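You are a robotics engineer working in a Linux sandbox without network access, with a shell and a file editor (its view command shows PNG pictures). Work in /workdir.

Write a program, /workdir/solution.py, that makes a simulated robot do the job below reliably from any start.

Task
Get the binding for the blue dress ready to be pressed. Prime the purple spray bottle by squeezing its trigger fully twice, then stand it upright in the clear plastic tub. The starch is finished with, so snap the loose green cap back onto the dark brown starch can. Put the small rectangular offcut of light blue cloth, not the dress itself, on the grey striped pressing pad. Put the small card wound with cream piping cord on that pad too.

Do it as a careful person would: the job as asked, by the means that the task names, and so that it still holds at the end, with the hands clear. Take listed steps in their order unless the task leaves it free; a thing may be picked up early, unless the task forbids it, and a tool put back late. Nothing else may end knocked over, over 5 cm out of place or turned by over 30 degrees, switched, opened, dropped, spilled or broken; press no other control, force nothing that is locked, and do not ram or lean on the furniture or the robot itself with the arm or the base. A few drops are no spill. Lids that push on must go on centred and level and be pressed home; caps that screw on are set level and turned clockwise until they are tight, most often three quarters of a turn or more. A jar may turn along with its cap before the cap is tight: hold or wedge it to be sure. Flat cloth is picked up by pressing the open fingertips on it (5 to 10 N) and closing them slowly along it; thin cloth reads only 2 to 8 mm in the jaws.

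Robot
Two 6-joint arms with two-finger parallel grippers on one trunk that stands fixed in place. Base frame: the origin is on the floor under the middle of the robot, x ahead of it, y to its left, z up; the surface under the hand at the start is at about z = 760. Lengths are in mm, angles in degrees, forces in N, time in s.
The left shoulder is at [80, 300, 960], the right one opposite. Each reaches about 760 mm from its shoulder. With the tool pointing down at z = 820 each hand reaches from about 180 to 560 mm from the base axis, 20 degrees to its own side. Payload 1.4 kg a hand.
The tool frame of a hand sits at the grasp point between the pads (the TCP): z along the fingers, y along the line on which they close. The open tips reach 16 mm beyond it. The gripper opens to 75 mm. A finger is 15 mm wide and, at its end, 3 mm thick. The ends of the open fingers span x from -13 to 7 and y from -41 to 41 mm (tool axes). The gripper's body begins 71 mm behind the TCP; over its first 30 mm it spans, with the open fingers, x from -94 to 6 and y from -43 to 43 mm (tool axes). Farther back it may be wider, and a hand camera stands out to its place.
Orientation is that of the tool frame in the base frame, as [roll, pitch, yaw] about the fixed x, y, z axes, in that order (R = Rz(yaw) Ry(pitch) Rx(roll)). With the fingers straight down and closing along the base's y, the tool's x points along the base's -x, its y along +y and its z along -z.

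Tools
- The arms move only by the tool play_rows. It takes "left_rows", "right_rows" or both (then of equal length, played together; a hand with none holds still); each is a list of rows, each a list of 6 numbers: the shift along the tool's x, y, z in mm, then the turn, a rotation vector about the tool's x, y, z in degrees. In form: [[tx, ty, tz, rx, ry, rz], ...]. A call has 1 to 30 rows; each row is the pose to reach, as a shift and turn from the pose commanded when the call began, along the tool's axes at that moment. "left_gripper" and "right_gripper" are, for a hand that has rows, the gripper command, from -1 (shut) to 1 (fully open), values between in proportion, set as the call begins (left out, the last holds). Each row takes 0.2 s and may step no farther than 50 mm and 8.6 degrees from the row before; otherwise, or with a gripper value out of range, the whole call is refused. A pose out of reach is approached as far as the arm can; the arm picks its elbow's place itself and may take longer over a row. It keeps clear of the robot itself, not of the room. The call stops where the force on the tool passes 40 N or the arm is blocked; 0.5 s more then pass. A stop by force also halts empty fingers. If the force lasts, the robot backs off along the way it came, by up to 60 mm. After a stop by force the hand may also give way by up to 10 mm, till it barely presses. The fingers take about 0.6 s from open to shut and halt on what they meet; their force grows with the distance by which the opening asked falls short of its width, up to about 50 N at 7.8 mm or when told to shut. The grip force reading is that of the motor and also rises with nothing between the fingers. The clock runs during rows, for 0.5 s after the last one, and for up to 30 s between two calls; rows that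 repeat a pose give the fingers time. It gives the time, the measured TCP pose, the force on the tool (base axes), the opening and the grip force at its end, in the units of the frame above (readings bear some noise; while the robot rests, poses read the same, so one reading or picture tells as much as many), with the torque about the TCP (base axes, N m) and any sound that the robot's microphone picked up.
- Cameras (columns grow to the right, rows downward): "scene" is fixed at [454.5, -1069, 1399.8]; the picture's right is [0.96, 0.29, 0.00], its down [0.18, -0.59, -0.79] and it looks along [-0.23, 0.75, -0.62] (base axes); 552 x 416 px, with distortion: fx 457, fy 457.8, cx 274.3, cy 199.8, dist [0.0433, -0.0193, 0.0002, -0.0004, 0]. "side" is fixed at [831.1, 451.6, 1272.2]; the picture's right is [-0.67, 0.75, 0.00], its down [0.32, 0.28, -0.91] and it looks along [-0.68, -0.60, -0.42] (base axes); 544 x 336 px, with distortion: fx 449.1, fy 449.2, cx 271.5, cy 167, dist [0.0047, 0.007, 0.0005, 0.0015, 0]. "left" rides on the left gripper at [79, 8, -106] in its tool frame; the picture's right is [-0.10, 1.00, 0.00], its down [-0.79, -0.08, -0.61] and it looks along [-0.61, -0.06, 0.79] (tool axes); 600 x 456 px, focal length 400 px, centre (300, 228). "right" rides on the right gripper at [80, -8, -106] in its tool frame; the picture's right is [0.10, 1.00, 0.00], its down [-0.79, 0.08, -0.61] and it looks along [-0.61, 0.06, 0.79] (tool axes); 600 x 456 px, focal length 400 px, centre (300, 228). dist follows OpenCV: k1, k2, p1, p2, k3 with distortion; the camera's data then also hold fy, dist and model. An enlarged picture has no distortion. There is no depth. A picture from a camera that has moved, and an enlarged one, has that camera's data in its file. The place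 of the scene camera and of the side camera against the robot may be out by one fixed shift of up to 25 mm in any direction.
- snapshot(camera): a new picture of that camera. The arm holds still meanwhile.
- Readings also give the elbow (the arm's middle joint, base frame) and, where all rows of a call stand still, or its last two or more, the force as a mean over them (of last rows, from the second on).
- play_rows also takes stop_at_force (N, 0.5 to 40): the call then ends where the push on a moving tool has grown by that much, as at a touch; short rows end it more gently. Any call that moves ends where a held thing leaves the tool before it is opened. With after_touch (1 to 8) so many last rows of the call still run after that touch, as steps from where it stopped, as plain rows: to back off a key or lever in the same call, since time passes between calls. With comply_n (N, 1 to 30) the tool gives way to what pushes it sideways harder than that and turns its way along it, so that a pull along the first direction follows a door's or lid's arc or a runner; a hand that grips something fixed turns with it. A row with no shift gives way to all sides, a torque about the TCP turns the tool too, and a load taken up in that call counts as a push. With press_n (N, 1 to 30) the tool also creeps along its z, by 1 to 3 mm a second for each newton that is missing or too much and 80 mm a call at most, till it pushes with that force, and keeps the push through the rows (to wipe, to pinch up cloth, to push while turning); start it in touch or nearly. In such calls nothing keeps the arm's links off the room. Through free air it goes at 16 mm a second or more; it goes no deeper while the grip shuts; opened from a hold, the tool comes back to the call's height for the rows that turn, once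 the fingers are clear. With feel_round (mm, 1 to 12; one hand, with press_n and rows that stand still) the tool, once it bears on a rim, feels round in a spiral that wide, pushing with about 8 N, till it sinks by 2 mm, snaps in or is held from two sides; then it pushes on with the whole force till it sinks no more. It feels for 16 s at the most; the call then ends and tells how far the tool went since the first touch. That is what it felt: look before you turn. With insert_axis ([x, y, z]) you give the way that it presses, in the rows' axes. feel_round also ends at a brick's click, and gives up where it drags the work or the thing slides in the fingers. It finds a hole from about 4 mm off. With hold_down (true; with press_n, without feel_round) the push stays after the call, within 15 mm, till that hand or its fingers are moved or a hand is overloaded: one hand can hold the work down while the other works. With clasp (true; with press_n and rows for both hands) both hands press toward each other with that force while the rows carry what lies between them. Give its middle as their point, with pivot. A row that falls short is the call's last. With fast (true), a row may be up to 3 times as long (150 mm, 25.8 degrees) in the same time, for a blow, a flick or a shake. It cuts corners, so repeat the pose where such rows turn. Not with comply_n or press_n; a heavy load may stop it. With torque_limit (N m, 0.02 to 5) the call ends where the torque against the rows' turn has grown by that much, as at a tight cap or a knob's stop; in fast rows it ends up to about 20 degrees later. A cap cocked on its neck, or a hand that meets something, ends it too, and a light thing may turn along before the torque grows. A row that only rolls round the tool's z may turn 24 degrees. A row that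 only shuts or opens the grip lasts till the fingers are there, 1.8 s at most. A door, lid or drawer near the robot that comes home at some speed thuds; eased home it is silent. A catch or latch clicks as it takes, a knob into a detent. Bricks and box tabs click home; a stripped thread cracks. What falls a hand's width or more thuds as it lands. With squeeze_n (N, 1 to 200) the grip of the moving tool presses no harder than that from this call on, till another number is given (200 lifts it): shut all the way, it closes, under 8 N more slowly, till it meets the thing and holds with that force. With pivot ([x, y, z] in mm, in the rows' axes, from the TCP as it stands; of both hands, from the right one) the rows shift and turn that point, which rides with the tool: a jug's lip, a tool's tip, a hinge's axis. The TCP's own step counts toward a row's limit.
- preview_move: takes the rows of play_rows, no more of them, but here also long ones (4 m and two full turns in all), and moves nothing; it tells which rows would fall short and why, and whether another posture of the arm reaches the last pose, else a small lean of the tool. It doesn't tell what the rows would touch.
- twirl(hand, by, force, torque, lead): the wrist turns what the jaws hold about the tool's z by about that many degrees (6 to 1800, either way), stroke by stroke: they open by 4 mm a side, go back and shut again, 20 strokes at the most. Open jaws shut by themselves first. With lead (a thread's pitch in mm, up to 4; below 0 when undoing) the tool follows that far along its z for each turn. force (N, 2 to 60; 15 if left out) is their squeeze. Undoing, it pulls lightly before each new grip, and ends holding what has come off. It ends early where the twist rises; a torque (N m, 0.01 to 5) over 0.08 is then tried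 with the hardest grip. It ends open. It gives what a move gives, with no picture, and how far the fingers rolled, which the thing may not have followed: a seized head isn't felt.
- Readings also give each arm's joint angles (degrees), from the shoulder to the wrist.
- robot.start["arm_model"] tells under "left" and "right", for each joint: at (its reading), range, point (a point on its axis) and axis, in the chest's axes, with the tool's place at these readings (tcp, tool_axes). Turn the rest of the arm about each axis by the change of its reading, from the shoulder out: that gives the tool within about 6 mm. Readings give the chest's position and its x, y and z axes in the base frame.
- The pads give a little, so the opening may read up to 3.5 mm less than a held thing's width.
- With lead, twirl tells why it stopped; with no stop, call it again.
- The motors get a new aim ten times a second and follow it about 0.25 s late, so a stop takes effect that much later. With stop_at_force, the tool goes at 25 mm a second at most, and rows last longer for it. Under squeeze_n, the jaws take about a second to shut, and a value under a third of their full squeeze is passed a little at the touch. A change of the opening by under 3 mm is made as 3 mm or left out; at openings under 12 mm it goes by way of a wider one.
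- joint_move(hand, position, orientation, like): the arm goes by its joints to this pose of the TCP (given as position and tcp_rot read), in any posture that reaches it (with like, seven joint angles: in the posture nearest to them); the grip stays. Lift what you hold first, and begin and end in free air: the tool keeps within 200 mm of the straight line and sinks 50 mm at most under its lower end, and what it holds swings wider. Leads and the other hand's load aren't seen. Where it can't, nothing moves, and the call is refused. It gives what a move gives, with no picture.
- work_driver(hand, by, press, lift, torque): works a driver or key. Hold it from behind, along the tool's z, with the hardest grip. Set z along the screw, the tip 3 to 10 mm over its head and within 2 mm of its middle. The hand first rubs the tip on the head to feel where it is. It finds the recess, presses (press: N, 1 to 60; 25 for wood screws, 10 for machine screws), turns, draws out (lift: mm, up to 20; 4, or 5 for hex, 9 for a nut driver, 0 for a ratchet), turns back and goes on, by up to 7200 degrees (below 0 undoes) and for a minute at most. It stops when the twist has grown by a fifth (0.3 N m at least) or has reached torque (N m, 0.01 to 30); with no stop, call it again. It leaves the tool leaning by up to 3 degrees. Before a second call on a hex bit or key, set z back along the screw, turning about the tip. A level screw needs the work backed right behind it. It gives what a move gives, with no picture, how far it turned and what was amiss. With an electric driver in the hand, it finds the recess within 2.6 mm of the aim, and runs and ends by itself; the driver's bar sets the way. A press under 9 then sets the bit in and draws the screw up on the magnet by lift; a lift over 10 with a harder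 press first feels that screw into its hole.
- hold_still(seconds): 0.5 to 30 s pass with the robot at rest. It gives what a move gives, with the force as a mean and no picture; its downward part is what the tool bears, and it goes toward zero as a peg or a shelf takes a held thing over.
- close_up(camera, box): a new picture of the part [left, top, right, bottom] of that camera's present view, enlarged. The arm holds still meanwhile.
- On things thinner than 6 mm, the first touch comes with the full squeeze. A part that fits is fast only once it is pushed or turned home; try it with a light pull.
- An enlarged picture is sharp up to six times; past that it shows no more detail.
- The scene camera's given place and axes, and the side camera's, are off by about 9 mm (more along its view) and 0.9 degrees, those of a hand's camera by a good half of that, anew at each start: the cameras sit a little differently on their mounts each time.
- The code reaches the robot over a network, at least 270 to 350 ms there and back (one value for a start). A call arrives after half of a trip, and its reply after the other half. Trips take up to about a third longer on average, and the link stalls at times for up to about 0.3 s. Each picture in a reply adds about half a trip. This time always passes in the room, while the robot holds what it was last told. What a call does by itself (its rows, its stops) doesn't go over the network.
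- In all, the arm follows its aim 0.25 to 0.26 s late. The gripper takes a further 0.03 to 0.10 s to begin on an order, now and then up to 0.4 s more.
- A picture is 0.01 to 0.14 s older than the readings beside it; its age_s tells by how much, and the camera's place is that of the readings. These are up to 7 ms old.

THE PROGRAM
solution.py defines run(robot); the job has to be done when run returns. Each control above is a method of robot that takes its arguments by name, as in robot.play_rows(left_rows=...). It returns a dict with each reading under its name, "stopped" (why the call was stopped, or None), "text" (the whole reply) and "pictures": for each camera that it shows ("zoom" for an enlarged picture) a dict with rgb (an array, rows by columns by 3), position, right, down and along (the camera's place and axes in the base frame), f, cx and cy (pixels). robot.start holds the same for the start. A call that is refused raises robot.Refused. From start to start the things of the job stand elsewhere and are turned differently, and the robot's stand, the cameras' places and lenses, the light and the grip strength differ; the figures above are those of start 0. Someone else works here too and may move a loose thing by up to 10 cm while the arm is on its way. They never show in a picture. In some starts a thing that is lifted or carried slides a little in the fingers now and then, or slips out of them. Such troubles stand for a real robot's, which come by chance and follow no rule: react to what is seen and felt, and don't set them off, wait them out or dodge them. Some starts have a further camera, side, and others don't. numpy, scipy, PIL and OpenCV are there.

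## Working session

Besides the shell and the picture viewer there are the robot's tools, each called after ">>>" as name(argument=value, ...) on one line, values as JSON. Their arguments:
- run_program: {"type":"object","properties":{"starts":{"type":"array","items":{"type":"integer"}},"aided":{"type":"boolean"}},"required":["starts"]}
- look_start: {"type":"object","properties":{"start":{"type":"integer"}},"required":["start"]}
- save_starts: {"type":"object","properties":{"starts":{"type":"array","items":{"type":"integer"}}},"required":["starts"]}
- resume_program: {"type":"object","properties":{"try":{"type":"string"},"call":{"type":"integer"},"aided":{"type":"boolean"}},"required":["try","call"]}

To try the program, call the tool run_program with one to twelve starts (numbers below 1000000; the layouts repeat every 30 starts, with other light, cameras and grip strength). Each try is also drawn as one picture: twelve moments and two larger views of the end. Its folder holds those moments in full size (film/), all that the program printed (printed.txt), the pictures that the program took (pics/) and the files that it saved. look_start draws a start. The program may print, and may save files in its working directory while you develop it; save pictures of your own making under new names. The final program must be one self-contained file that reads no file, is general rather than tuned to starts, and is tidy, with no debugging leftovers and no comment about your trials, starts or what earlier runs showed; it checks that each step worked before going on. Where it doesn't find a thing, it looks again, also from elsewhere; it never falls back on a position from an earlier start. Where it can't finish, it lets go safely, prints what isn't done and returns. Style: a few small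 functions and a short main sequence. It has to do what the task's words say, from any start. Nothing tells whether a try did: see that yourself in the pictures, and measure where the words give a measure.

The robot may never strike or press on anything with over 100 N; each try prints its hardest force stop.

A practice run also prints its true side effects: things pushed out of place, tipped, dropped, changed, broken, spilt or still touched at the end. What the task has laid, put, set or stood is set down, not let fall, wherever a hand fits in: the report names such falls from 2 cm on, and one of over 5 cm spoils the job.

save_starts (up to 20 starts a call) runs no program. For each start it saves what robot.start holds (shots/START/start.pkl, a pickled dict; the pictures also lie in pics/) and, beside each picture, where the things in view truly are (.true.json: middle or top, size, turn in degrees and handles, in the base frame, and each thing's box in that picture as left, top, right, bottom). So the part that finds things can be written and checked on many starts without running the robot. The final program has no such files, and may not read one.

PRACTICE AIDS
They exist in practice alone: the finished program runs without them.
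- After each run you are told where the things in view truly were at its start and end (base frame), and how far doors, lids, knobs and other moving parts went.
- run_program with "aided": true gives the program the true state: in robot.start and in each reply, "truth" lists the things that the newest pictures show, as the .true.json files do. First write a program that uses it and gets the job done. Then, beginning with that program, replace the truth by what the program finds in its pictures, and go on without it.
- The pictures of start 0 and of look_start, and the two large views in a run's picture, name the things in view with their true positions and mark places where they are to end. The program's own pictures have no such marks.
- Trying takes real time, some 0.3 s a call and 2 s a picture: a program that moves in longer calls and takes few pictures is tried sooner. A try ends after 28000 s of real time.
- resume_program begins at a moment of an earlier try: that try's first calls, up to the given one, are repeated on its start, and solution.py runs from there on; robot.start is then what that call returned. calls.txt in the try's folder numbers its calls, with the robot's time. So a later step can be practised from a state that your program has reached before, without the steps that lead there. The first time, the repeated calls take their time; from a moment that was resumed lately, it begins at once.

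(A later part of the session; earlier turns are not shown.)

>>> run_program(starts=[232,233,234,235,236,237,238,239,246,247,248,249])

```text
start 232: the program ran to its end; ended at 447 s after 200 calls; force stops 0; side effects: none; picture: runs/037_start232/film.png
truly, at the start (base frame, mm): small spray bottle middle [457.0, 150.0, 861.0], turned 135.0 degrees; small spray bottle trigger middle [478.0, 129.0, 918.0], turned to -0.0 degrees (shut 0.0, open 20.0); notions tub top [410.0, 280.0, 764.0], turned -4.0 degrees; starch can middle [379.0, 3.0, 823.0], turned -96.0 degrees; blue offcut middle [605.0, -54.0, 761.0], its own corners [[518.0, -114.0, 761.0], [685.0, -109.0, 767.0], [691.0, -4.0, 760.0], [524.0, -7.0, 760.0]], 100% lying open; pressing pad top [483.0, -260.0, 781.0], turned 0.0 degrees; card of piping cord middle [461.0, -30.0, 775.0], turned 97.0 degrees; spray button middle [379.0, 3.0, 891.0], slid to -0.0 (shut 0.0, open 2.0); starch can cap middle [340.0, 140.0, 777.0], turned -90.0 degrees; notions tub middle [410.0, 280.0, 785.0], turned 0.0 degrees; pressing pad middle [483.0, -260.0, 772.0], turned 0.0 degrees; marker pen middle [350.0, 600.0, 769.0], turned -90.0 degrees
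truly, at the end (base frame, mm): small spray bottle middle [421.0, 278.0, 865.0], turned 180.0 degrees; small spray bottle trigger middle [451.0, 278.0, 921.0], turned to -0.0 degrees (shut 0.0, open 20.0); notions tub top [410.0, 280.0, 763.0], turned -4.0 degrees; starch can middle [379.0, 3.0, 823.0], turned -96.0 degrees; blue offcut middle [520.0, -249.0, 787.0], its own corners [[429.0, -294.0, 783.0], [583.0, -289.0, 782.0], [597.0, -197.0, 781.0], [474.0, -261.0, 784.0]], 77% lying open; pressing pad top [483.0, -260.0, 781.0], turned 0.0 degrees; card of piping cord middle [412.0, -185.0, 794.0], turned 97.0 degrees; notions tub middle [410.0, 280.0, 785.0], turned 0.0 degrees; starch can cap middle [379.0, 3.0, 884.0], turned -91.0 degrees; pressing pad middle [483.0, -260.0, 772.0], turned 0.0 degrees; marker pen middle [350.0, 600.0, 769.0], turned -90.0 degrees
truly, parts that move: small spray bottle trigger turns from 0 (shut) to 20 (open) degrees: -0 at the start, -0 to 20 on the way, -0 at the end; spray button slides from 0 (shut) to 2 (open) mm: -0 at the start, -0 to -0 on the way, -0 at the end; top desk pedestal drawer slides from 0 (shut) to 455 (open) mm: 0 at the start, 0 to 0 on the way, 0 at the end; bobbin cover slides from 0 (shut) to 38 (open) mm: 0 at the start, 0 to 0 on the way, 0 at the end; middle desk pedestal drawer slides from 0 (shut) to 455 (open) mm: 0 at the start, 0 to 0 on the way, 0 at the end; start button slides from 0 (shut) to 2 (open) mm: -0 at the start, -0 to -0 on the way, -0 at the end; stitch pattern dial turns from 0 (shut) to 90 (open) degrees: 0 at the start, 0 to 0 on the way, 0 at the end; stitch length dial turns from 0 (shut) to 180 (open) degrees: 0 at the start, 0 to 0 on the way, 0 at the end
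All done.

start 233: the program ran to its end; ended at 444 s after 201 calls; force stops 0; side effects: none; picture: runs/037_start233/film.png
truly, at the start (base frame, mm): small spray bottle middle [460.0, 84.0, 861.0], turned -89.0 degrees; small spray bottle trigger middle [459.0, 114.0, 918.0], turned to -0.0 degrees (shut 0.0, open 20.0); notions tub top [360.0, 230.0, 764.0], turned -4.0 degrees; starch can middle [364.0, 22.0, 823.0], turned 105.0 degrees; blue offcut middle [556.0, -104.0, 761.0], its own corners [[468.0, -163.0, 761.0], [636.0, -159.0, 766.0], [642.0, -54.0, 760.0], [475.0, -56.0, 760.0]], 100% lying open; pressing pad top [433.0, -310.0, 781.0], turned 0.0 degrees; card of piping cord middle [438.0, -114.0, 775.0], turned -168.0 degrees; spray button middle [364.0, 22.0, 891.0], slid to -0.0 (shut 0.0, open 2.0); starch can cap middle [290.0, 90.0, 777.0], turned -90.0 degrees; notions tub middle [360.0, 230.0, 785.0], turned 0.0 degrees; pressing pad middle [433.0, -310.0, 772.0], turned 0.0 degrees
truly, at the end (base frame, mm): small spray bottle middle [350.0, 225.0, 865.0], turned 0.0 degrees; small spray bottle trigger middle [320.0, 225.0, 921.0], turned to -0.0 degrees (shut 0.0, open 20.0); notions tub top [360.0, 230.0, 763.0], turned -4.0 degrees; starch can middle [364.0, 22.0, 823.0], turned 105.0 degrees; blue offcut middle [448.0, -299.0, 786.0], its own corners [[354.0, -320.0, 783.0], [502.0, -339.0, 782.0], [526.0, -249.0, 780.0], [424.0, -282.0, 781.0]], 73% lying open; pressing pad top [433.0, -310.0, 781.0], turned 0.0 degrees; card of piping cord middle [322.0, -238.0, 794.0], turned -138.0 degrees; notions tub middle [360.0, 230.0, 785.0], turned 0.0 degrees; spray button middle [364.0, 22.0, 891.0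], slid to -0.0 (shut 0.0, open 2.0); starch can cap middle [364.0, 22.0, 884.0], turned -135.0 degrees; pressing pad middle [433.0, -310.0, 772.0], turned 0.0 degrees; marker pen middle [300.0, 550.0, 769.0], turned -90.0 degrees
truly, parts that move: small spray bottle trigger turns from 0 (shut) to 20 (open) degrees: -0 at the start, -0 to 20 on the way, -0 at the end; spray button slides from 0 (shut) to 2 (open) mm: -0 at the start, -0 to -0 on the way, -0 at the end; bobbin cover slides from 0 (shut) to 38 (open) mm: 0 at the start, 0 to 0 on the way, 0 at the end; start button slides from 0 (shut) to 2 (open) mm: -0 at the start, -0 to -0 on the way, -0 at the end; presser foot lever turns from 0 (shut) to 20 (open) degrees: 14.1 at the start, 14.1 to 14.1 on the way, 14.1 at the end; reverse lever slides from 0 (shut) to 12 (open) mm: -0 at the start, -0 to -0 on the way, -0 at the end; stitch pattern dial turns from 0 (shut) to 90 (open) degrees: 0 at the start, 0 to 0 on the way, 0 at the end; stitch length dial turns from 0 (shut) to 180 (open) degrees: 0 at the start, 0 to 0 on the way, 0 at the end
All done.

start 234: the program ran to its end; ended at 455 s after 205 calls; force stops 0; side effects: none; picture: runs/037_start234/film.png
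truly, at the start (base frame, mm): small spray bottle middle [481.0, 104.0, 861.0], turned -43.0 degrees; small spray bottle trigger middle [460.0, 125.0, 918.0], turned to -0.0 degrees (shut 0.0, open 20.0); notions tub top [410.0, 280.0, 764.0], turned -4.0 degrees; starch can middle [461.0, 1.0, 823.0], turned -1.0 degrees; blue offcut middle [605.0, -54.0, 761.0], its own corners [[518.0, -114.0, 761.0], [685.0, -109.0, 767.0], [691.0, -4.0, 760.0], [524.0, -7.0, 760.0]], 100% lying open; pressing pad top [483.0, -260.0, 781.0], turned 0.0 degrees; card of piping cord middle [311.0, -29.0, 775.0], turned -110.0 degrees; spray button middle [461.0, 1.0, 891.0], slid to -0.0 (shut 0.0, open 2.0); marker pen middle [350.0, 600.0, 769.0], turned -90.0 degrees; notions tub middle [410.0, 280.0, 785.0], turned 0.0 degrees; starch can cap middle [340.0, 140.0, 777.0], turned -90.0 degrees; pressing pad middle [483.0, -260.0, 772.0], turned 0.0 degrees; purple clip jaw middle [350.0, 798.0, 772.0], turned to -0.0 degrees (shut 0.0, open 32.0)
truly, at the end (base frame, mm): small spray bottle middle [406.0, 278.0, 865.0], turned 0.0 degrees; small spray bottle trigger middle [376.0, 278.0, 921.0], turned to -0.0 degrees (shut 0.0, open 20.0); notions tub top [410.0, 280.0, 763.0], turned -4.0 degrees; starch can middle [461.0, 1.0, 823.0], turned -1.0 degrees; blue offcut middle [515.0, -253.0, 785.0], its own corners [[432.0, -298.0, 802.0], [587.0, -303.0, 783.0], [588.0, -197.0, 780.0], [475.0, -215.0, 781.0]], 84% lying open; pressing pad top [483.0, -260.0, 781.0], turned 0.0 degrees; card of piping cord middle [376.0, -185.0, 794.0], turned -109.0 degrees; notions tub middle [410.0, 280.0, 785.0], turned 0.0 degrees; pressing pad middle [483.0, -260.0, 772.0], turned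 0.0 degrees; spray button middle [461.0, 1.0, 891.0], slid to -0.0 (shut 0.0, open 2.0); starch can cap middle [461.0, 1.0, 884.0], turned -124.0 degrees; marker pen middle [350.0, 600.0, 769.0], turned -90.0 degrees
truly, parts that move: small spray bottle trigger turns from 0 (shut) to 20 (open) degrees: -0 at the start, -0 to 20 on the way, -0 at the end; spray button slides from 0 (shut) to 2 (open) mm: -0 at the start, -0 to -0 on the way, -0 at the end; purple clip jaw turns from 0 (shut) to 32 (open) degrees: -0 at the start, -0 to -0 on the way, -0 at the end; bobbin cover slides from 0 (shut) to 38 (open) mm: 0 at the start, 0 to 0 on the way, 0 at the end; start button slides from 0 (shut) to 2 (open) mm: -0 at the start, -0 to -0 on the way, -0 at the end; reverse lever slides from 0 (shut) to 12 (open) mm: -0 at the start, -0 to -0 on the way, -0 at the end; stitch pattern dial turns from 0 (shut) to 90 (open) degrees: 0 at the start, 0 to 0 on the way, 0 at the end; stitch length dial turns from 0 (shut) to 180 (open) degrees: 0 at the start, 0 to 0 on the way, 0 at the end
All done.

start 235: the program ran to its end; ended at 451 s after 197 calls; force stops 0; side effects: none; picture: runs/037_start235/film.png
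truly, at the start (base frame, mm): small spray bottle middle [475.0, 49.0, 861.0], turned 86.0 degrees; notions tub top [410.0, 180.0, 764.0], turned -4.0 degrees; starch can middle [387.0, -53.0, 823.0], turned -55.0 degrees; blue offcut middle [602.0, -155.0, 763.0], its own corners [[518.0, -214.0, 773.0], [679.0, -213.0, 764.0], [688.0, -108.0, 760.0], [527.0, -109.0, 781.0]], 100% lying open; pressing pad top [483.0, -360.0, 781.0], turned 0.0 degrees; card of piping cord middle [499.0, -145.0, 775.0], turned 82.0 degrees; spray button middle [387.0, -53.0, 891.0], slid to -0.0 (shut 0.0, open 2.0); marker pen middle [350.0, 500.0, 769.0], turned -90.0 degrees; starch can cap middle [340.0, 40.0, 777.0], turned -90.0 degrees; pressing pad middle [483.0, -360.0, 772.0], turned 0.0 degrees; purple clip jaw middle [350.0, 698.0, 772.0], turned to -0.0 degrees (shut 0.0, open 32.0); fabric clip middle [350.0, 697.0, 764.0], turned -90.0 degrees; notions tub middle [410.0, 180.0, 785.0], turned 0.0 degrees
truly, at the end (base frame, mm): small spray bottle middle [403.0, 173.0, 865.0], turned 0.0 degrees; small spray bottle trigger middle [373.0, 173.0, 921.0], turned to -0.0 degrees (shut 0.0, open 20.0); notions tub top [410.0, 180.0, 763.0], turned -4.0 degrees; starch can middle [387.0, -53.0, 823.0], turned -55.0 degrees; blue offcut middle [501.0, -357.0, 787.0], its own corners [[406.0, -374.0, 782.0], [556.0, -399.0, 783.0], [592.0, -344.0, 781.0], [462.0, -315.0, 781.0]], 84% lying open; pressing pad top [483.0, -360.0, 781.0], turned 0.0 degrees; card of piping cord middle [373.0, -293.0, 795.0], turned 82.0 degrees; spray button middle [387.0, -53.0, 891.0], slid to -0.0 (shut 0.0, open 2.0); starch can cap middle [387.0, -53.0, 884.0], turned -105.0 degrees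; notions tub middle [410.0, 180.0, 785.0], turned 0.0 degrees; marker pen middle [350.0, 500.0, 769.0], turned -90.0 degrees; pressing pad middle [483.0, -360.0, 772.0], turned 0.0 degrees
truly, parts that move: spray button slides from 0 (shut) to 2 (open) mm: -0 at the start, -0 to -0 on the way, -0 at the end; purple clip jaw turns from 0 (shut) to 32 (open) degrees: -0 at the start, -0 to -0 on the way, -0 at the end; small spray bottle trigger turns from 0 (shut) to 20 (open) degrees: -0 at the start, -0 to 20 on the way, -0 at the end; bobbin cover slides from 0 (shut) to 38 (open) mm: 0 at the start, 0 to 0 on the way, 0 at the end; start button slides from 0 (shut) to 2 (open) mm: -0 at the start, -0 to -0 on the way, -0 at the end; reverse lever slides from 0 (shut) to 12 (open) mm: -0 at the start, -0 to -0 on the way, -0 at the end; stitch pattern dial turns from 0 (shut) to 90 (open) degrees: 0 at the start, 0 to 0 on the way, 0 at the end; stitch length dial turns from 0 (shut) to 180 (open) degrees: 0 at the start, 0 to 0 on the way, 0 at the end
All done.

start 236: the program ran to its end; ended at 453 s after 201 calls; force stops 0; side effects: none; picture: runs/037_start236/film.png
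truly, at the start (base frame, mm): small spray bottle middle [461.0, -63.0, 861.0], turned 114.0 degrees; small spray bottle trigger middle [473.0, -90.0, 918.0], turned to -0.0 degrees (shut 0.0, open 20.0); notions tub top [410.0, 180.0, 764.0], turned -4.0 degrees; starch can middle [303.0, -69.0, 823.0], turned 104.0 degrees; blue offcut middle [605.0, -154.0, 761.0], its own corners [[518.0, -214.0, 761.0], [685.0, -208.0, 767.0], [691.0, -104.0, 760.0], [524.0, -107.0, 760.0]], 100% lying open; pressing pad top [483.0, -360.0, 781.0], turned 0.0 degrees; card of piping cord middle [410.0, -180.0, 775.0], turned -90.0 degrees; spray button middle [303.0, -69.0, 891.0], slid to -0.0 (shut 0.0, open 2.0); starch can cap middle [340.0, 40.0, 777.0], turned -90.0 degrees; notions tub middle [410.0, 180.0, 785.0], turned 0.0 degrees; pressing pad middle [483.0, -360.0, 772.0], turned 0.0 degrees
truly, at the end (base frame, mm): small spray bottle middle [423.0, 174.0, 865.0], turned 180.0 degrees; small spray bottle trigger middle [453.0, 174.0, 921.0], turned to -0.0 degrees (shut 0.0, open 20.0); notions tub top [410.0, 180.0, 763.0], turned -4.0 degrees; starch can middle [303.0, -69.0, 823.0], turned 104.0 degrees; blue offcut middle [518.0, -348.0, 785.0], its own corners [[421.0, -379.0, 789.0], [574.0, -401.0, 783.0], [606.0, -313.0, 781.0], [473.0, -323.0, 781.0]], 91% lying open; pressing pad top [483.0, -360.0, 781.0], turned 0.0 degrees; card of piping cord middle [374.0, -288.0, 794.0], turned -89.0 degrees; spray button middle [303.0, -69.0, 891.0], slid to -0.0 (shut 0.0, open 2.0); starch can cap middle [303.0, -69.0, 884.0], turned -134.0 degrees; notions tub middle [410.0, 180.0, 785.0], turned 0.0 degrees; marker pen middle [350.0, 500.0, 769.0],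 turned -90.0 degrees; pressing pad middle [483.0, -360.0, 772.0], turned 0.0 degrees
truly, parts that move: small spray bottle trigger turns from 0 (shut) to 20 (open) degrees: -0 at the start, -0 to 20 on the way, -0 at the end; spray button slides from 0 (shut) to 2 (open) mm: -0 at the start, -0 to -0 on the way, -0 at the end; stitch length dial turns from 0 (shut) to 180 (open) degrees: 0 at the start, 0 to 0 on the way, 0 at the end
All done.

start 237: the program ran to its end; ended at 452 s after 202 calls; force stops 0; side effects: none; picture: runs/037_start237/film.png
truly, at the start (base frame, mm): small spray bottle middle [511.0, 36.0, 861.0], turned -5.0 degrees; small spray bottle trigger middle [481.0, 38.0, 918.0], turned to -0.0 degrees (shut 0.0, open 20.0); notions tub top [460.0, 230.0, 764.0], turned -4.0 degrees; starch can middle [394.0, -53.0, 823.0], turned -91.0 degrees; blue offcut middle [655.0, -104.0, 761.0], its own corners [[568.0, -164.0, 761.0], [735.0, -159.0, 767.0], [741.0, -54.0, 760.0], [574.0, -57.0, 760.0]], 100% lying open; pressing pad top [533.0, -310.0, 781.0], turned 0.0 degrees; card of piping cord middle [486.0, -34.0, 775.0], turned 180.0 degrees; spray button middle [394.0, -53.0, 891.0], slid to -0.0 (shut 0.0, open 2.0); marker pen middle [400.0, 550.0, 769.0], turned -90.0 degrees; starch can cap middle [390.0, 90.0, 777.0], turned -90.0 degrees; pressing pad middle [533.0, -310.0, 772.0], turned 0.0 degrees; notions tub middle [460.0, 230.0, 785.0], turned 0.0 degrees; purple clip jaw middle [400.0, 748.0, 772.0], turned to -0.0 degrees (shut 0.0, open 32.0); fabric clip middle [400.0, 747.0, 764.0], turned -90.0 degrees
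truly, at the end (base frame, mm): small spray bottle middle [451.0, 226.0, 865.0], turned 0.0 degrees; small spray bottle trigger middle [421.0, 226.0, 921.0], turned to -0.0 degrees (shut 0.0, open 20.0); notions tub top [460.0, 230.0, 763.0], turned -4.0 degrees; starch can middle [394.0, -53.0, 823.0], turned -90.0 degrees; blue offcut middle [576.0, -296.0, 786.0], its own corners [[481.0, -335.0, 783.0], [646.0, -349.0, 785.0], [656.0, -244.0, 780.0], [541.0, -268.0, 781.0]], 80% lying open; pressing pad top [533.0, -310.0, 781.0], turned 0.0 degrees; card of piping cord middle [455.0, -235.0, 794.0], turned -178.0 degrees; spray button middle [394.0, -53.0, 891.0], slid to -0.0 (shut 0.0, open 2.0); starch can cap middle [394.0, -53.0, 884.0], turned -120.0 degrees; notions tub middle [460.0, 230.0, 785.0], turned 0.0 degrees; pressing pad middle [533.0, -310.0, 772.0], turned 0.0 degrees
truly, parts that move: small spray bottle trigger turns from 0 (shut) to 20 (open) degrees: -0 at the start, -0 to 20 on the way, -0 at the end; spray button slides from 0 (shut) to 2 (open) mm: -0 at the start, -0 to -0 on the way, -0 at the end; purple clip jaw turns from 0 (shut) to 32 (open) degrees: -0 at the start, -0 to -0 on the way, -0 at the end; bobbin cover slides from 0 (shut) to 38 (open) mm: 0 at the start, 0 to 0 on the way, 0 at the end; stitch pattern dial turns from 0 (shut) to 90 (open) degrees: 0 at the start, 0 to 0 on the way, 0 at the end; stitch length dial turns from 0 (shut) to 180 (open) degrees: 0 at the start, 0 to 0 on the way, 0 at the end
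All done.

start 238: the program ran to its end; ended at 481 s after 217 calls; force stops 0; side effects: none; picture: runs/037_start238/film.png
truly, at the start (base frame, mm): small spray bottle middle [471.0, 132.0, 861.0], turned -18.0 degrees; small spray bottle trigger middle [443.0, 141.0, 918.0], turned to -0.0 degrees (shut 0.0, open 20.0); notions tub top [410.0, 280.0, 764.0], turned -4.0 degrees; starch can middle [305.0, 54.0, 823.0], turned 17.0 degrees; blue offcut middle [605.0, -54.0, 761.0], its own corners [[518.0, -114.0, 761.0], [685.0, -109.0, 767.0], [691.0, -4.0, 760.0], [524.0, -7.0, 760.0]], 100% lying open; pressing pad top [483.0, -260.0, 781.0], turned 0.0 degrees; card of piping cord middle [453.0, -58.0, 775.0], turned 95.0 degrees; spray button middle [305.0, 54.0, 891.0], slid to -0.0 (shut 0.0, open 2.0); marker pen middle [350.0, 600.0, 769.0], turned -90.0 degrees; starch can cap middle [340.0, 140.0, 777.0], turned -90.0 degrees; notions tub middle [410.0, 280.0, 785.0], turned 0.0 degrees; pressing pad middle [483.0, -260.0, 772.0], turned 0.0 degrees
truly, at the end (base frame, mm): small spray bottle middle [402.0, 276.0, 865.0], turned 0.0 degrees; small spray bottle trigger middle [372.0, 276.0, 921.0], turned to -0.0 degrees (shut 0.0, open 20.0); notions tub top [410.0, 280.0, 763.0], turned -4.0 degrees; starch can middle [305.0, 54.0, 823.0], turned 17.0 degrees; blue offcut middle [515.0, -256.0, 786.0], its own corners [[423.0, -296.0, 796.0], [573.0, -297.0, 783.0], [595.0, -204.0, 780.0], [479.0, -224.0, 781.0]], 78% lying open; pressing pad top [483.0, -260.0, 781.0], turned 0.0 degrees; card of piping cord middle [409.0, -187.0, 794.0], turned 96.0 degrees; spray button middle [305.0, 54.0, 891.0], slid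 to -0.0 (shut 0.0, open 2.0); starch can cap middle [305.0, 54.0, 884.0], turned -135.0 degrees; notions tub middle [410.0, 280.0, 785.0], turned 0.0 degrees; pressing pad middle [483.0, -260.0, 772.0], turned 0.0 degrees; marker pen middle [350.0, 600.0, 769.0], turned -90.0 degrees
truly, parts that move: small spray bottle trigger turns from 0 (shut) to 20 (open) degrees: -0 at the start, -0 to 20 on the way, -0 at the end; spray button slides from 0 (shut) to 2 (open) mm: -0 at the start, -0 to -0 on the way, -0 at the end; bobbin cover slides from 0 (shut) to 38 (open) mm: 0 at the start, 0 to 0 on the way, 0 at the end; middle desk pedestal drawer slides from 0 (shut) to 455 (open) mm: 0 at the start, 0 to 0 on the way, 0 at the end; start button slides from 0 (shut) to 2 (open) mm: -0 at the start, -0 to -0 on the way, -0 at the end; stitch length dial turns from 0 (shut) to 180 (open) degrees: 0 at the start, 0 to 0 on the way, 0 at the end; presser foot lever turns from 0 (shut) to 20 (open) degrees: 14 at the start, 14 to 14 on the way, 14 at the end
Trouble: the bottle slipped out of the fingers.
All done.

start 239: the program ran to its end; ended at 434 s after 199 calls; force stops 0; side effects: none; picture: runs/037_start239/film.png
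truly, at the start (base frame, mm): small spray bottle middle [424.0, 37.0, 861.0], turned 27.0 degrees; small spray bottle trigger middle [397.0, 23.0, 918.0], turned to -0.0 degrees (shut 0.0, open 20.0); notions tub top [360.0, 230.0, 764.0], turned -4.0 degrees; starch can middle [281.0, -98.0, 823.0], turned -162.0 degrees; blue offcut middle [555.0, -104.0, 761.0], its own corners [[468.0, -164.0, 761.0], [635.0, -159.0, 767.0], [641.0, -54.0, 760.0], [474.0, -57.0, 760.0]], 100% lying open; pressing pad top [433.0, -310.0, 781.0], turned 0.0 degrees; card of piping cord middle [420.0, -99.0, 775.0], turned 141.0 degrees; spray button middle [281.0, -98.0, 891.0], slid to -0.0 (shut 0.0, open 2.0); starch can cap middle [290.0, 90.0, 777.0], turned -90.0 degrees; notions tub middle [360.0, 230.0, 785.0], turned 0.0 degrees; pressing pad middle [433.0, -310.0, 772.0], turned 0.0 degrees
truly, at the end (base frame, mm): small spray bottle middle [336.0, 226.0, 865.0], turned -3.0 degrees; small spray bottle trigger middle [306.0, 227.0, 921.0], turned to -0.0 degrees (shut 0.0, open 20.0); notions tub top [360.0, 230.0, 763.0], turned -4.0 degrees; starch can middle [281.0, -98.0, 823.0], turned -162.0 degrees; blue offcut middle [453.0, -308.0, 785.0], its own corners [[359.0, -340.0, 783.0], [496.0, -353.0, 783.0], [543.0, -273.0, 781.0], [389.0, -257.0, 780.0]], 94% lying open; pressing pad top [433.0, -310.0, 781.0], turned 0.0 degrees; card of piping cord middle [322.0, -233.0, 794.0], turned 141.0 degrees; starch can cap middle [281.0, -98.0, 884.0], turned -75.0 degrees; notions tub middle [360.0, 230.0, 785.0], turned 0.0 degrees; pressing pad middle [433.0, -310.0, 772.0], turned 0.0 degrees; marker pen middle [300.0, 550.0, 769.0], turned -90.0 degrees
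truly, parts that move: small spray bottle trigger turns from 0 (shut) to 20 (open) degrees: -0 at the start, -0 to 20 on the way, -0 at the end; spray button slides from 0 (shut) to 2 (open) mm: -0 at the start, -0 to -0 on the way, -0 at the end; bobbin cover slides from 0 (shut) to 38 (open) mm: 0 at the start, 0 to 0 on the way, 0 at the end; reverse lever slides from 0 (shut) to 12 (open) mm: -0 at the start, -0 to -0 on the way, -0 at the end; stitch pattern dial turns from 0 (shut) to 90 (open) degrees: 0 at the start, 0 to 0 on the way, 0 at the end; stitch length dial turns from 0 (shut) to 180 (open) degrees: 0 at the start, 0 to 0 on the way, 0 at the end
All done.

start 246: the program ran to its end; ended at 443 s after 198 calls; force stops 0; side effects: none; picture: runs/037_start246/film.png
truly, at the start (base frame, mm): small spray bottle middle [509.0, -27.0, 861.0], turned 178.0 degrees; small spray bottle trigger middle [539.0, -28.0, 918.0], turned to -0.0 degrees (shut 0.0, open 20.0); notions tub top [460.0, 180.0, 764.0], turned -4.0 degrees; starch can middle [365.0, -46.0, 823.0], turned -129.0 degrees; blue offcut middle [655.0, -154.0, 761.0], its own corners [[568.0, -214.0, 761.0], [735.0, -209.0, 767.0], [741.0, -104.0, 760.0], [574.0, -107.0, 760.0]], 100% lying open; pressing pad top [533.0, -360.0, 781.0], turned 0.0 degrees; card of piping cord middle [494.0, -134.0, 775.0], turned 104.0 degrees; spray button middle [365.0, -46.0, 891.0], slid to -0.0 (shut 0.0, open 2.0); starch can cap middle [390.0, 40.0, 777.0], turned -90.0 degrees; notions tub middle [460.0, 180.0, 785.0], turned 0.0 degrees; pressing pad middle [533.0, -360.0, 772.0], turned 0.0 degrees
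truly, at the end (base frame, mm): small spray bottle middle [466.0, 187.0, 865.0], turned -150.0 degrees; small spray bottle trigger middle [492.0, 202.0, 921.0], turned to -0.0 degrees (shut 0.0, open 20.0); notions tub top [460.0, 180.0, 763.0], turned -4.0 degrees; starch can middle [364.0, -47.0, 823.0], turned -129.0 degrees; blue offcut middle [564.0, -351.0, 787.0], its own corners [[503.0, -386.0, 782.0], [627.0, -387.0, 782.0], [638.0, -293.0, 780.0], [517.0, -336.0, 781.0]], 77% lying open; pressing pad top [533.0, -360.0, 781.0], turned 0.0 degrees; card of piping cord middle [459.0, -283.0, 794.0], turned 104.0 degrees; spray button middle [364.0, -47.0, 891.0], slid to -0.0 (shut 0.0, open 2.0); starch can cap middle [364.0, -47.0, 884.0], turned -119.0 degrees; notions tub middle [460.0, 180.0, 785.0], turned 0.0 degrees; marker pen middle [400.0, 500.0, 769.0], turned -90.0 degrees; pressing pad middle [533.0, -360.0, 772.0], turned 0.0 degrees
truly, parts that move: small spray bottle trigger turns from 0 (shut) to 20 (open) degrees: -0 at the start, -0 to 20 on the way, -0 at the end; spray button slides from 0 (shut) to 2 (open) mm: -0 at the start, -0 to -0 on the way, -0 at the end; bobbin cover slides from 0 (shut) to 38 (open) mm: 0 at the start, 0 to 0 on the way, 0 at the end; stitch length dial turns from 0 (shut) to 180 (open) degrees: 0 at the start, 0 to 0 on the way, 0 at the end
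All done.

start 247: the program ran to its end; ended at 406 s after 177 calls; force stops 0; side effects: none; picture: runs/037_start247/film.png
truly, at the start (base frame, mm): small spray bottle middle [459.0, 131.0, 861.0], turned -170.0 degrees; small spray bottle trigger middle [489.0, 136.0, 918.0], turned to -0.0 degrees (shut 0.0, open 20.0); notions tub top [410.0, 230.0, 764.0], turned -4.0 degrees; starch can middle [379.0, 8.0, 823.0], turned 128.0 degrees; blue offcut middle [605.0, -104.0, 761.0], its own corners [[518.0, -164.0, 761.0], [685.0, -159.0, 767.0], [691.0, -54.0, 760.0], [524.0, -57.0, 760.0]], 100% lying open; pressing pad top [483.0, -310.0, 781.0], turned 0.0 degrees; card of piping cord middle [423.0, -109.0, 775.0], turned -6.0 degrees; spray button middle [379.0, 8.0, 891.0], slid to -0.0 (shut 0.0, open 2.0); marker pen middle [350.0, 550.0, 769.0], turned -90.0 degrees; starch can cap middle [340.0, 90.0, 777.0], turned -90.0 degrees; notions tub middle [410.0, 230.0, 785.0], turned 0.0 degrees; pressing pad middle [483.0, -310.0, 772.0], turned 0.0 degrees
truly, at the end (base frame, mm): small spray bottle middle [422.0, 227.0, 865.0], turned 179.0 degrees; small spray bottle trigger middle [451.0, 227.0, 921.0], turned to -0.0 degrees (shut 0.0, open 20.0); notions tub top [410.0, 230.0, 763.0], turned -4.0 degrees; starch can middle [379.0, 9.0, 823.0], turned 128.0 degrees; blue offcut middle [515.0, -294.0, 789.0], its own corners [[423.0, -327.0, 794.0], [585.0, -341.0, 784.0], [584.0, -241.0, 784.0], [490.0, -275.0, 781.0]], 71% lying open; pressing pad top [483.0, -310.0, 781.0], turned 0.0 degrees; card of piping cord middle [406.0, -235.0, 794.0], turned -5.0 degrees; notions tub middle [410.0, 230.0, 785.0],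 turned 0.0 degrees; starch can cap middle [379.0, 9.0, 884.0], turned -75.0 degrees; marker pen middle [350.0, 550.0, 769.0], turned -90.0 degrees; pressing pad middle [483.0, -310.0, 772.0], turned 0.0 degrees
truly, parts that move: small spray bottle trigger turns from 0 (shut) to 20 (open) degrees: -0 at the start, -0 to 20 on the way, -0 at the end; spray button slides from 0 (shut) to 2 (open) mm: -0 at the start, -0 to -0 on the way, -0 at the end; bobbin cover slides from 0 (shut) to 38 (open) mm: 0 at the start, 0 to 0 on the way, 0 at the end; start button slides from 0 (shut) to 2 (open) mm: -0 at the start, -0 to -0 on the way, -0 at the end; middle desk pedestal drawer slides from 0 (shut) to 455 (open) mm: 0 at the start, 0 to 0 on the way, 0 at the end; reverse lever slides from 0 (shut) to 12 (open) mm: -0 at the start, -0 to -0 on the way, -0 at the end; stitch pattern dial turns from 0 (shut) to 90 (open) degrees: 0 at the start, 0 to 0 on the way, 0 at the end; stitch length dial turns from 0 (shut) to 180 (open) degrees: 0 at the start, 0 to 0 on the way, 0 at the end
All done.

start 248: the program ran to its end; ended at 433 s after 195 calls; force stops 0; side effects: none; picture: runs/037_start248/film.png
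truly, at the start (base frame, mm): small spray bottle middle [394.0, 113.0, 861.0], turned -168.0 degrees; small spray bottle trigger middle [423.0, 119.0, 918.0], turned to -0.0 degrees (shut 0.0, open 20.0); notions tub top [360.0, 230.0, 764.0], turned -4.0 degrees; starch can middle [444.0, 18.0, 823.0], turned -41.0 degrees; blue offcut middle [555.0, -104.0, 761.0], its own corners [[468.0, -163.0, 761.0], [635.0, -159.0, 767.0], [641.0, -54.0, 760.0], [474.0, -57.0, 760.0]], 100% lying open; pressing pad top [433.0, -310.0, 781.0], turned 0.0 degrees; card of piping cord middle [364.0, -102.0, 775.0], turned -161.0 degrees; starch can cap middle [290.0, 90.0, 777.0], turned -90.0 degrees; notions tub middle [360.0, 230.0, 785.0], turned 0.0 degrees; pressing pad middle [433.0, -310.0, 772.0], turned 0.0 degrees
truly, at the end (base frame, mm): small spray bottle middle [375.0, 227.0, 865.0], turned 179.0 degrees; small spray bottle trigger middle [405.0, 226.0, 921.0], turned to -0.0 degrees (shut 0.0, open 20.0); notions tub top [360.0, 230.0, 763.0], turned -4.0 degrees; starch can middle [444.0, 18.0, 823.0], turned -41.0 degrees; blue offcut middle [472.0, -294.0, 787.0], its own corners [[417.0, -299.0, 781.0], [541.0, -350.0, 783.0], [553.0, -245.0, 780.0], [404.0, -257.0, 780.0]], 78% lying open; pressing pad top [433.0, -310.0, 781.0], turned 0.0 degrees; card of piping cord middle [322.0, -237.0, 794.0], turned -131.0 degrees; notions tub middle [360.0, 230.0, 785.0], turned 0.0 degrees; pressing pad middle [433.0, -310.0, 772.0], turned 0.0 degrees; marker pen middle [300.0, 550.0, 769.0], turned -90.0 degrees; starch can cap middle [444.0, 18.0, 884.0], turned -135.0 degrees
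truly, parts that move: small spray bottle trigger turns from 0 (shut) to 20 (open) degrees: -0 at the start, -0 to 20 on the way, -0 at the end; spray button slides from 0 (shut) to 2 (open) mm: -0 at the start, -0 to -0 on the way, -0 at the end; bobbin cover slides from 0 (shut) to 38 (open) mm: 0 at the start, 0 to 0 on the way, 0 at the end; start button slides from 0 (shut) to 2 (open) mm: -0 at the start, -0 to -0 on the way, -0 at the end; reverse lever slides from 0 (shut) to 12 (open) mm: -0 at the start, -0 to -0 on the way, -0 at the end; stitch pattern dial turns from 0 (shut) to 90 (open) degrees: 0 at the start, 0 to 0 on the way, 0 at the end; stitch length dial turns from 0 (shut) to 180 (open) degrees: 0 at the start, 0 to 0 on the way, 0 at the end; presser foot lever turns from 0 (shut) to 20 (open) degrees: 14 at the start, 14 to 14 on the way, 14 at the end
All done.

start 249: the program ran to its end; ended at 446 s after 198 calls; force stops 0; side effects: none; picture: runs/037_start249/film.png
truly, at the start (base frame, mm): small spray bottle middle [512.0, 62.0, 861.0], turned 142.0 degrees; small spray bottle trigger middle [536.0, 44.0, 918.0], turned to -0.0 degrees (shut 0.0, open 20.0); notions tub top [460.0, 280.0, 764.0], turned -4.0 degrees; starch can middle [383.0, 58.0, 823.0], turned -88.0 degrees; blue offcut middle [655.0, -54.0, 761.0], its own corners [[568.0, -114.0, 761.0], [735.0, -109.0, 767.0], [741.0, -4.0, 760.0], [574.0, -7.0, 760.0]], 100% lying open; pressing pad top [533.0, -260.0, 781.0], turned 0.0 degrees; card of piping cord middle [450.0, -50.0, 775.0], turned 11.0 degrees; spray button middle [383.0, 58.0, 891.0], slid to -0.0 (shut 0.0, open 2.0); starch can cap middle [390.0, 140.0, 777.0], turned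 -90.0 degrees; notions tub middle [460.0, 280.0, 785.0], turned 0.0 degrees; pressing pad middle [533.0, -260.0, 772.0], turned 0.0 degrees
truly, at the end (base frame, mm): small spray bottle middle [474.0, 277.0, 865.0], turned 180.0 degrees; small spray bottle trigger middle [504.0, 277.0, 921.0], turned to -0.0 degrees (shut 0.0, open 20.0); notions tub top [460.0, 280.0, 763.0], turned -4.0 degrees; starch can middle [384.0, 57.0, 823.0], turned -88.0 degrees; blue offcut middle [559.0, -257.0, 785.0], its own corners [[466.0, -297.0, 783.0], [606.0, -286.0, 782.0], [644.0, -215.0, 781.0], [510.0, -206.0, 780.0]], 87% lying open; pressing pad top [533.0, -260.0, 781.0], turned 0.0 degrees; card of piping cord middle [417.0, -186.0, 794.0], turned 12.0 degrees; spray button middle [384.0, 57.0, 891.0], slid to -0.0 (shut 0.0, open 2.0); starch can cap middle [384.0, 57.0, 884.0], turned -90.0 degrees; notions tub middle [460.0, 280.0, 785.0], turned 0.0 degrees; pressing pad middle [533.0, -260.0, 772.0], turned 0.0 degrees
truly, parts that move: small spray bottle trigger turns from 0 (shut) to 20 (open) degrees: -0 at the start, -0 to 20 on the way, -0 at the end; spray button slides from 0 (shut) to 2 (open) mm: -0 at the start, -0 to -0 on the way, -0 at the end; bobbin cover slides from 0 (shut) to 38 (open) mm: 0 at the start, 0 to 0 on the way, 0 at the end; reverse lever slides from 0 (shut) to 12 (open) mm: -0 at the start, -0 to -0 on the way, -0 at the end; stitch pattern dial turns from 0 (shut) to 90 (open) degrees: 0 at the start, 0 to 0 on the way, 0 at the end; stitch length dial turns from 0 (shut) to 180 (open) degrees: 0 at the start, 0 to 0 on the way, 0 at the end
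All done.
```

```bash
cd /workdir/runs; for s in 037_*; do echo $s $(grep -c "heard: click" $s/log.txt) $(grep -c "heard: snap" $s/log.txt) $(grep -c "press 3 " $s/log.txt); done | paste - - -; grep -H "False\|stop \|TROUBLE\|thud" 03[67]_*/log.txt | grep -v "glance .* tub" | cut -c1-170; cd ../dev; python mk.py; python unused.py; cat src/30_kin.py; wc /workdir/solution.py
```

```text
037_start232 2 1 1	037_start233 2 1 1	037_start234 2 1 1
037_start235 2 1 1	037_start236 2 1 1	037_start237 2 1 1
037_start238 2 1 1	037_start239 2 1 1	037_start246 2 1 1
037_start247 2 1 1	037_start248 2 1 1	037_start249 2 1 1
036_start222/log.txt:411   stop right stopped in row 6 (right hand): the held thing left the tool; the commanded pose is now the measured one
036_start222/log.txt:411 TROUBLE in check_hold the card slipped out of the fingers
036_start223/log.txt:414 v48 spot offcut 2 False 0.61 
036_start224/log.txt:371   stop right stopped in row 18 (right hand): the held thing left the tool; the commanded pose is now the measured one
036_start224/log.txt:371 TROUBLE in check_hold the card slipped out of the fingers
036_start230/log.txt:429   stop right stopped in row 10 (right hand): the held thing left the tool; the commanded pose is now the measured one
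036_start230/log.txt:429 TROUBLE in check_hold the card slipped out of the fingers
036_start231/log.txt:538 v65 glance right card False [338.4 -79.9 760. ] y126 l0.0 0.0
036_start240/log.txt:251 v37 glance right can False [ 209.  -216.4  759.9] y0 l0.0 0.11
036_start240/log.txt:254 v38 glance right can False [ 209.  -216.4  759.9] y0 l0.0 0.1
036_start240/log.txt:286 v40 spot cap 2 False 0.4 
037_start237/log.txt:351 v43 spot offcut 2 False 0.51 
037_start237/log.txt:358 TROUBLE in plan_move no hand can move the card from where it is
037_start238/log.txt:214   stop left stopped in row 5 (left hand): the held thing left the tool; the commanded pose is now the measured one
037_start238/log.txt:214 TROUBLE in check_hold the bottle slipped out of the fingers
037_start247/log.txt:248 v34 glance left can False [385.9   1.1 760.3] y-0 l0.0 0.11
037_start247/log.txt:263 v37 glance left can False [370.   -7.9 760.4] y-0 l0.0 0.1
long outline 27
long carrying_route 36
def run
# ---------------------------------------------------------------- the arms' build

FINGERS_DOWN = np.diag([-1.0, 1.0, -1.0, 1.0])
JOINT_LOW = np.array([-120, -60, -64, -178, -88, -118.0])
JOINT_HIGH = np.array([120, 118, 85, -2, 88, 118.0])
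JOINT_AXES = ("z", "y", "y", "y", "x", "z")
JOINT_SIGNS = (1, 1, 1, 1, -1, -1)
LINKS = ((20, 0, 0), (0, 0, 264), (245, 0, 60), (0, 0, -74), (0, 0, 0), (-44, 0, -166.3))
PARKED = np.array([0, -42, 24, -10, 0, 0.0])
FRICTION_LAG = np.array([0.25, 0.55, 0.35, 0.45, 0.35, 0.3])
STIFFNESS = np.array([80, 80, 80, 10, 10, 10]) * 1000 * math.pi / 180  # N mm per degree
BACKLASH = np.array([0.15, 0, 0, 0, 0.07, 0.06])
FULL_OPENING = 75.0
ON_TIPS = shift(-7, 0, -15.5)  # the tool, seen from the lowest edge of its fingertips
# A finger's sections: tool z, how far it extends towards -x, and its thickness.
FINGER = np.array([(15.5, -4.5, 2.5), (0, -18, 6), (-16, -32, 10), (-39, -56, 19), (-50, -76, 25),
                   (-56, -94, 28), (-72, -94, 28)])


def link_frames(base, joints):
    """The frame after each joint, and last the tool's."""
    frames, frame = [], shift(*base)
    for axis, sign, angle, link in zip(JOINT_AXES, JOINT_SIGNS, joints, LINKS):
        frames.append(frame @ turn(axis, sign * angle))
        frame = frames[-1] @ shift(*link)
    return frames + [frame @ FINGERS_DOWN]


def solve_joints(base, tool, stretch=False):
    """The elbow-up joint angles for a tool pose, or None beyond the arm's length."""
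    wrist = tool @ FINGERS_DOWN @ shift(44, 0, 166.3)
    x, y, z = place(wrist) - base
    swing = heading((x, y))
    m = turn("z", -swing) @ wrist
    pitch = math.atan2(m[0, 2], m[2, 2])
    out, up = math.hypot(x, y) - 20 + 74 * math.sin(pitch), z + 74 * math.cos(pitch)
    span, upper, fore = math.hypot(out, up), 264.0, math.hypot(245, 60)
    if not (stretch or 60 < span < upper + fore):
        return None
    span = min(span, upper + fore - 1e-6)
    shoulder = math.atan2(out, up) - math.acos((upper ** 2 + span ** 2 - fore ** 2) / (2 * upper * span))
    forearm = math.atan2(out - upper * math.sin(shoulder), up - upper * math.cos(shoulder)) - math.atan2(245, 60)
    return np.r_[swing, np.degrees([shoulder, forearm - shoulder, pitch - forearm,
                                    math.asin(np.clip(m[1, 2], -1, 1)), -math.atan2(m[1, 0], m[1, 1])])]


def freedom(joints):
    """How far the nearest joint is from the end of its range."""
    return min((joints - JOINT_LOW).min(), (JOINT_HIGH - joints).min())


def sag(joints):
    """How far the arm's weight bends the joints beyond their readings."""
    slants = np.radians([0, joints[1], 0, joints[1:4].sum(), joints[4], 0])
    return np.array([0, 0.35, 0, -0.6, -0.25, 0]) * np.sin(slants)


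def finger_spheres():
    found = []
    for z in (15, 11, 7, 3, -1, -6, -11, -17, -24, -32, -41, -51, -62):
        back, thick = (np.interp(-z, -FINGER[:, 0], FINGER[:, k]) for k in (1, 2))
        r = thick / 2
        found += [(x, r, z, r) for x in np.linspace(7 - r, back + 1.3 * r, 2 + int((7 - back) / (4 + r)))]
    return np.array(found)


FINGER_SPHERES = finger_spheres()
PALM_SPHERES = np.vstack([spheres(box((-83, -57, -31, -5), (-33, -11, 11, 33), (-80,)), 14),
                          spheres(box((-44,), (0,), (-105, -130, -160, -185)), 32), spheres((-82, 0, -100), 18)])
CAMERA_SPHERES = np.vstack([spheres(box(range(0, 80, 15), (0,), (-125,)), 12),
                            spheres(box((88,), (-8, 8), (-122,)), 18)])
CROSSBAR_SPHERES = spheres(box(range(-35, 170, 28), range(-400, 401, 25), (870,)), 25)


def hand_spheres(opening):
    """Spheres (x, y, z, radius) that fill the hand, in the tool frame."""
    finger = FINGER_SPHERES + (0, opening / 2, 0, 0)
    return np.vstack([finger, finger * (1, -1, 1, 1), PALM_SPHERES, CAMERA_SPHERES])


def moved(pose, balls):
    return np.c_[apply(pose, balls[:, :3]), balls[:, 3]]


def sphere_gap(these, those):
    return float((cdist(these[:, :3], those[:, :3]) - these[:, None, 3] - those[:, 3]).min())


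def pointing(yaw, tilt, roll=0.0):
    """Fingers down, tilted away from the camera's side towards the heading yaw."""
    return turn("z", yaw) @ turn("y", -tilt) @ turn("x", roll) @ FINGERS_DOWN


 1685 10201 79843 /workdir/solution.py
```

View /workdir/runs/037_start238/film.png

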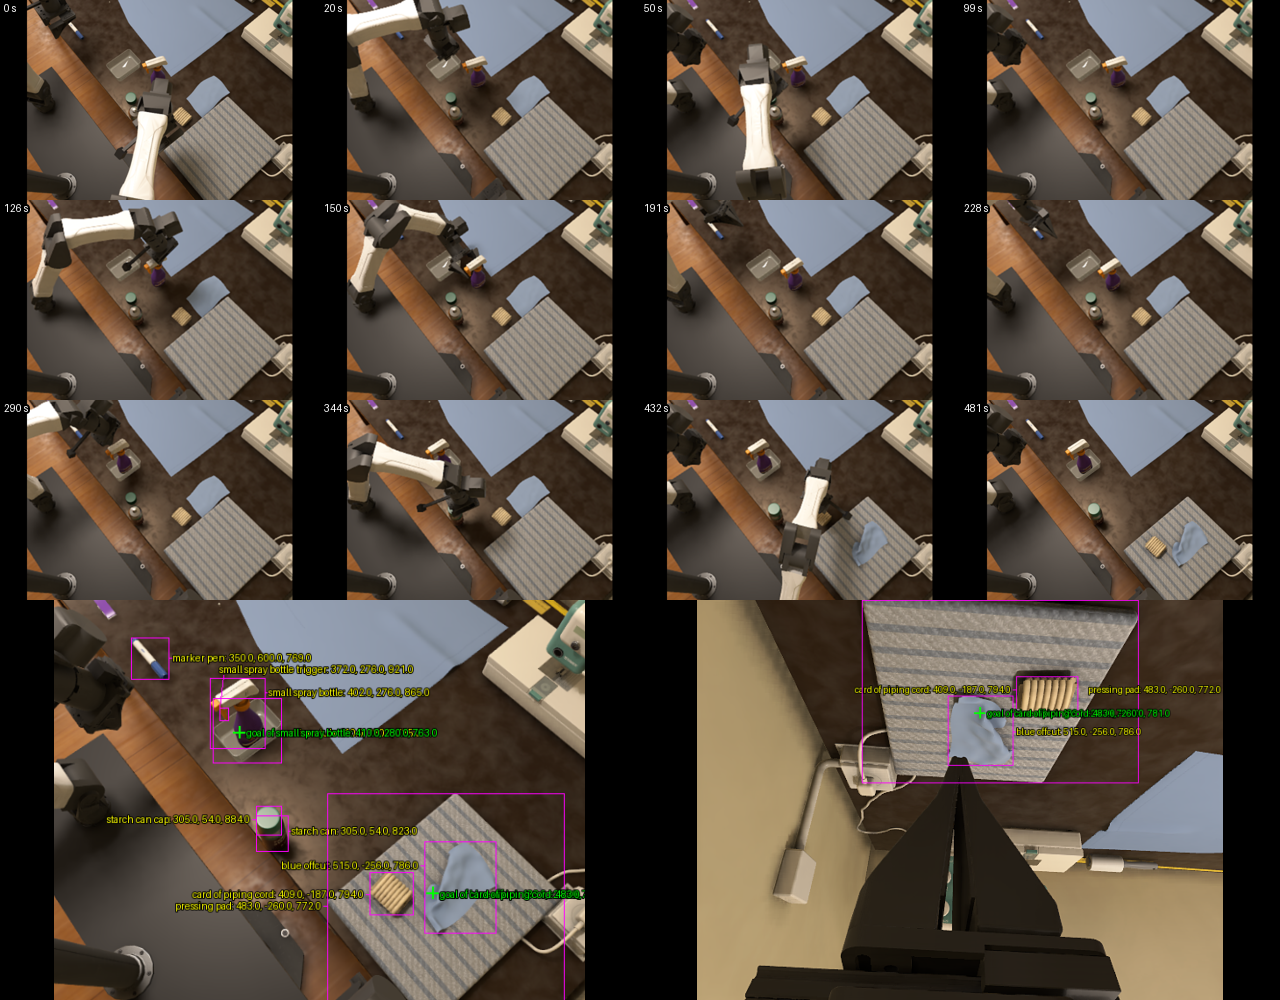

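```bash
cd /workdir/runs; grep "plan cap" -A26 037_start247/log.txt | cut -c1-130; cd ../dev; cp /workdir/solution.py solution_038.py; grep -n "pickle\|open(\|say(\|truth" /workdir/solution.py; grep -n "#" /workdir/solution.py | grep -v -- "-----" | cut -c1-150
```

```text
221 plan cap left tilt 25 [-35.  22.  38. -82.  16.  41.] [378.1   8.8 866. ] y15 l0.0
233 v31 glance left cap True [337.1  90.8 758.4] y0 l0.0 0.8
238 v32 glance left cap True [336.9  90.7 758.4] y-0 l0.0 0.7
240   grip 40.6 22.4
248 v33 hold cap 40.6 [ 5.5  0.  20.6] [403.7 -33.5 910.1] y15 l0.3 0.44
248 v34 glance left can False [385.9   1.1 760.3] y-0 l0.0 0.11
256 v36 spot can 2 True 0.43 [376.3   7.5 760. ] y0 l0.0
263 v37 hold cap 40.6 [ 5.5  0.  20.6] [403.4 -35.5 909.4] y15 l0.1 0.43
263 v37 glance left can False [370.   -7.9 760.4] y-0 l0.0 0.1
265 v38 hold cap 40.6 [ 5.5 -0.1 20.7] [387.2 -15.4 908.5] y15 l0.5 0.44
265 v38 glance left can True [377.8   9.4 759. ] y0 l0.1 0.49
268 v39 hold cap 40.6 [ 5.4 -0.1 20.6] [377.6   7.2 905.9] y15 l0.3 0.43
268 v39 glance left can True [377.9   9.2 758.7] y0 l0.1 0.46
271 v40 hold cap 43.8 [ 5.8  0.1 20.8] [376.8   8.2 878.4] y15 l0.0 0.37
271 v40 glance left can True [376.8  10.7 760.1] y0 l0.3 0.45
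281   press 3 [ 0.3 -0.6 -0.4] [-0.2  1.2  2.1] 44.1
283   press 6 [-0.2 -0.7  0.3] [ 1.4 -0.3  5.9] 44.1
284   press 10 [-0.6 -0.4 -0.1] [ 0.9 -0.2  9.9] 44.1
286    heard: snap
286   press 14 [-1.1 -0.  -0.7] [ 3.5 -2.1 13.9] 44.1
305 v42 spot cap 2 True 0.72 [377.2  10.3 864.7] y15 l0.0
305 ## cap_can True
305 pinch right [ 539.8 -112.   777. ] y-172 l155.0 [ 536.9 -112.4  947.7] y-172 l145.0
320   press 8  [4.2 1.3 8.7] 33.9
323   grip 2.1 9.8
324   grip 1.8 35.3
356 v45 spot offcut 2 True 0.72 [ 520.1 -294.9  781. ] 12112
150:# Each thing's origin is the middle of its foot. The bottle's nozzle points along its -x.
179:SAG_ROOM = {"bottle": 22, "cap": 15, "card": 0}  # kept free below a carried thing, as it may sink in the fingers
198:STIFFNESS = np.array([80, 80, 80, 10, 10, 10]) * 1000 * math.pi / 180  # N mm per degree
201:ON_TIPS = shift(-7, 0, -15.5)  # the tool, seen from the lowest edge of its fingertips
202:# A finger's sections: tool z, how far it extends towards -x, and its thickness.
300:        self.lift, self.bearing = 0.0, np.zeros(3)  # the upward force that the hand exerts, and where on the tool
470:        self.fallen = set()  # things that slipped out of the fingers and have yet to be set down properly
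471:        self.floor = TABLE + 212  # until the things are found, all below this counts as taken
472:        self.desk = None  # a frame on the near edge of the work, its x pointing away from the robot
590:TABLE_TINT = np.float32([0.335, -0.425, -1.2])  # against that of the light blue cloth
643:# How well a tint (red, blue, light), taken against that of the cloth, fits each colour.
713:# An arm's errors: the shift and turn of its foot, the offsets of its joints, the shift and turn of its camera.
784:# What gives a thing away: the size of a patch, and colours, each at a height and a distance from its axis.
793:IN_SHADOW = {"card": 12}  # the height below which a thing is too dark to show its colour
795:# The share of its outline that has to lie on edges for a thing to count as found, and as still in its place.
798:# How far a fit may shift and turn a thing: on the table, as one nearby camera sees it there, and in the fingers.
944:            # The unit of distance in this picture: close by, the shapes' own errors show as more than a pixel.
1115:# The tool's pose in the thing's frame, the opening to come in with, the thing's width there, the squeeze, a cost.
1170:        # A thing that has not moved after all may lean a little or lie in poor light.
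1359:# One finger on the trigger and one behind the collar, their straight edges just below the head's tail.
1507:# Across the cord, not across the card's edges.
1625:# Each step: what it is for, how it is done, how it is checked, and the things to look at for that.
```

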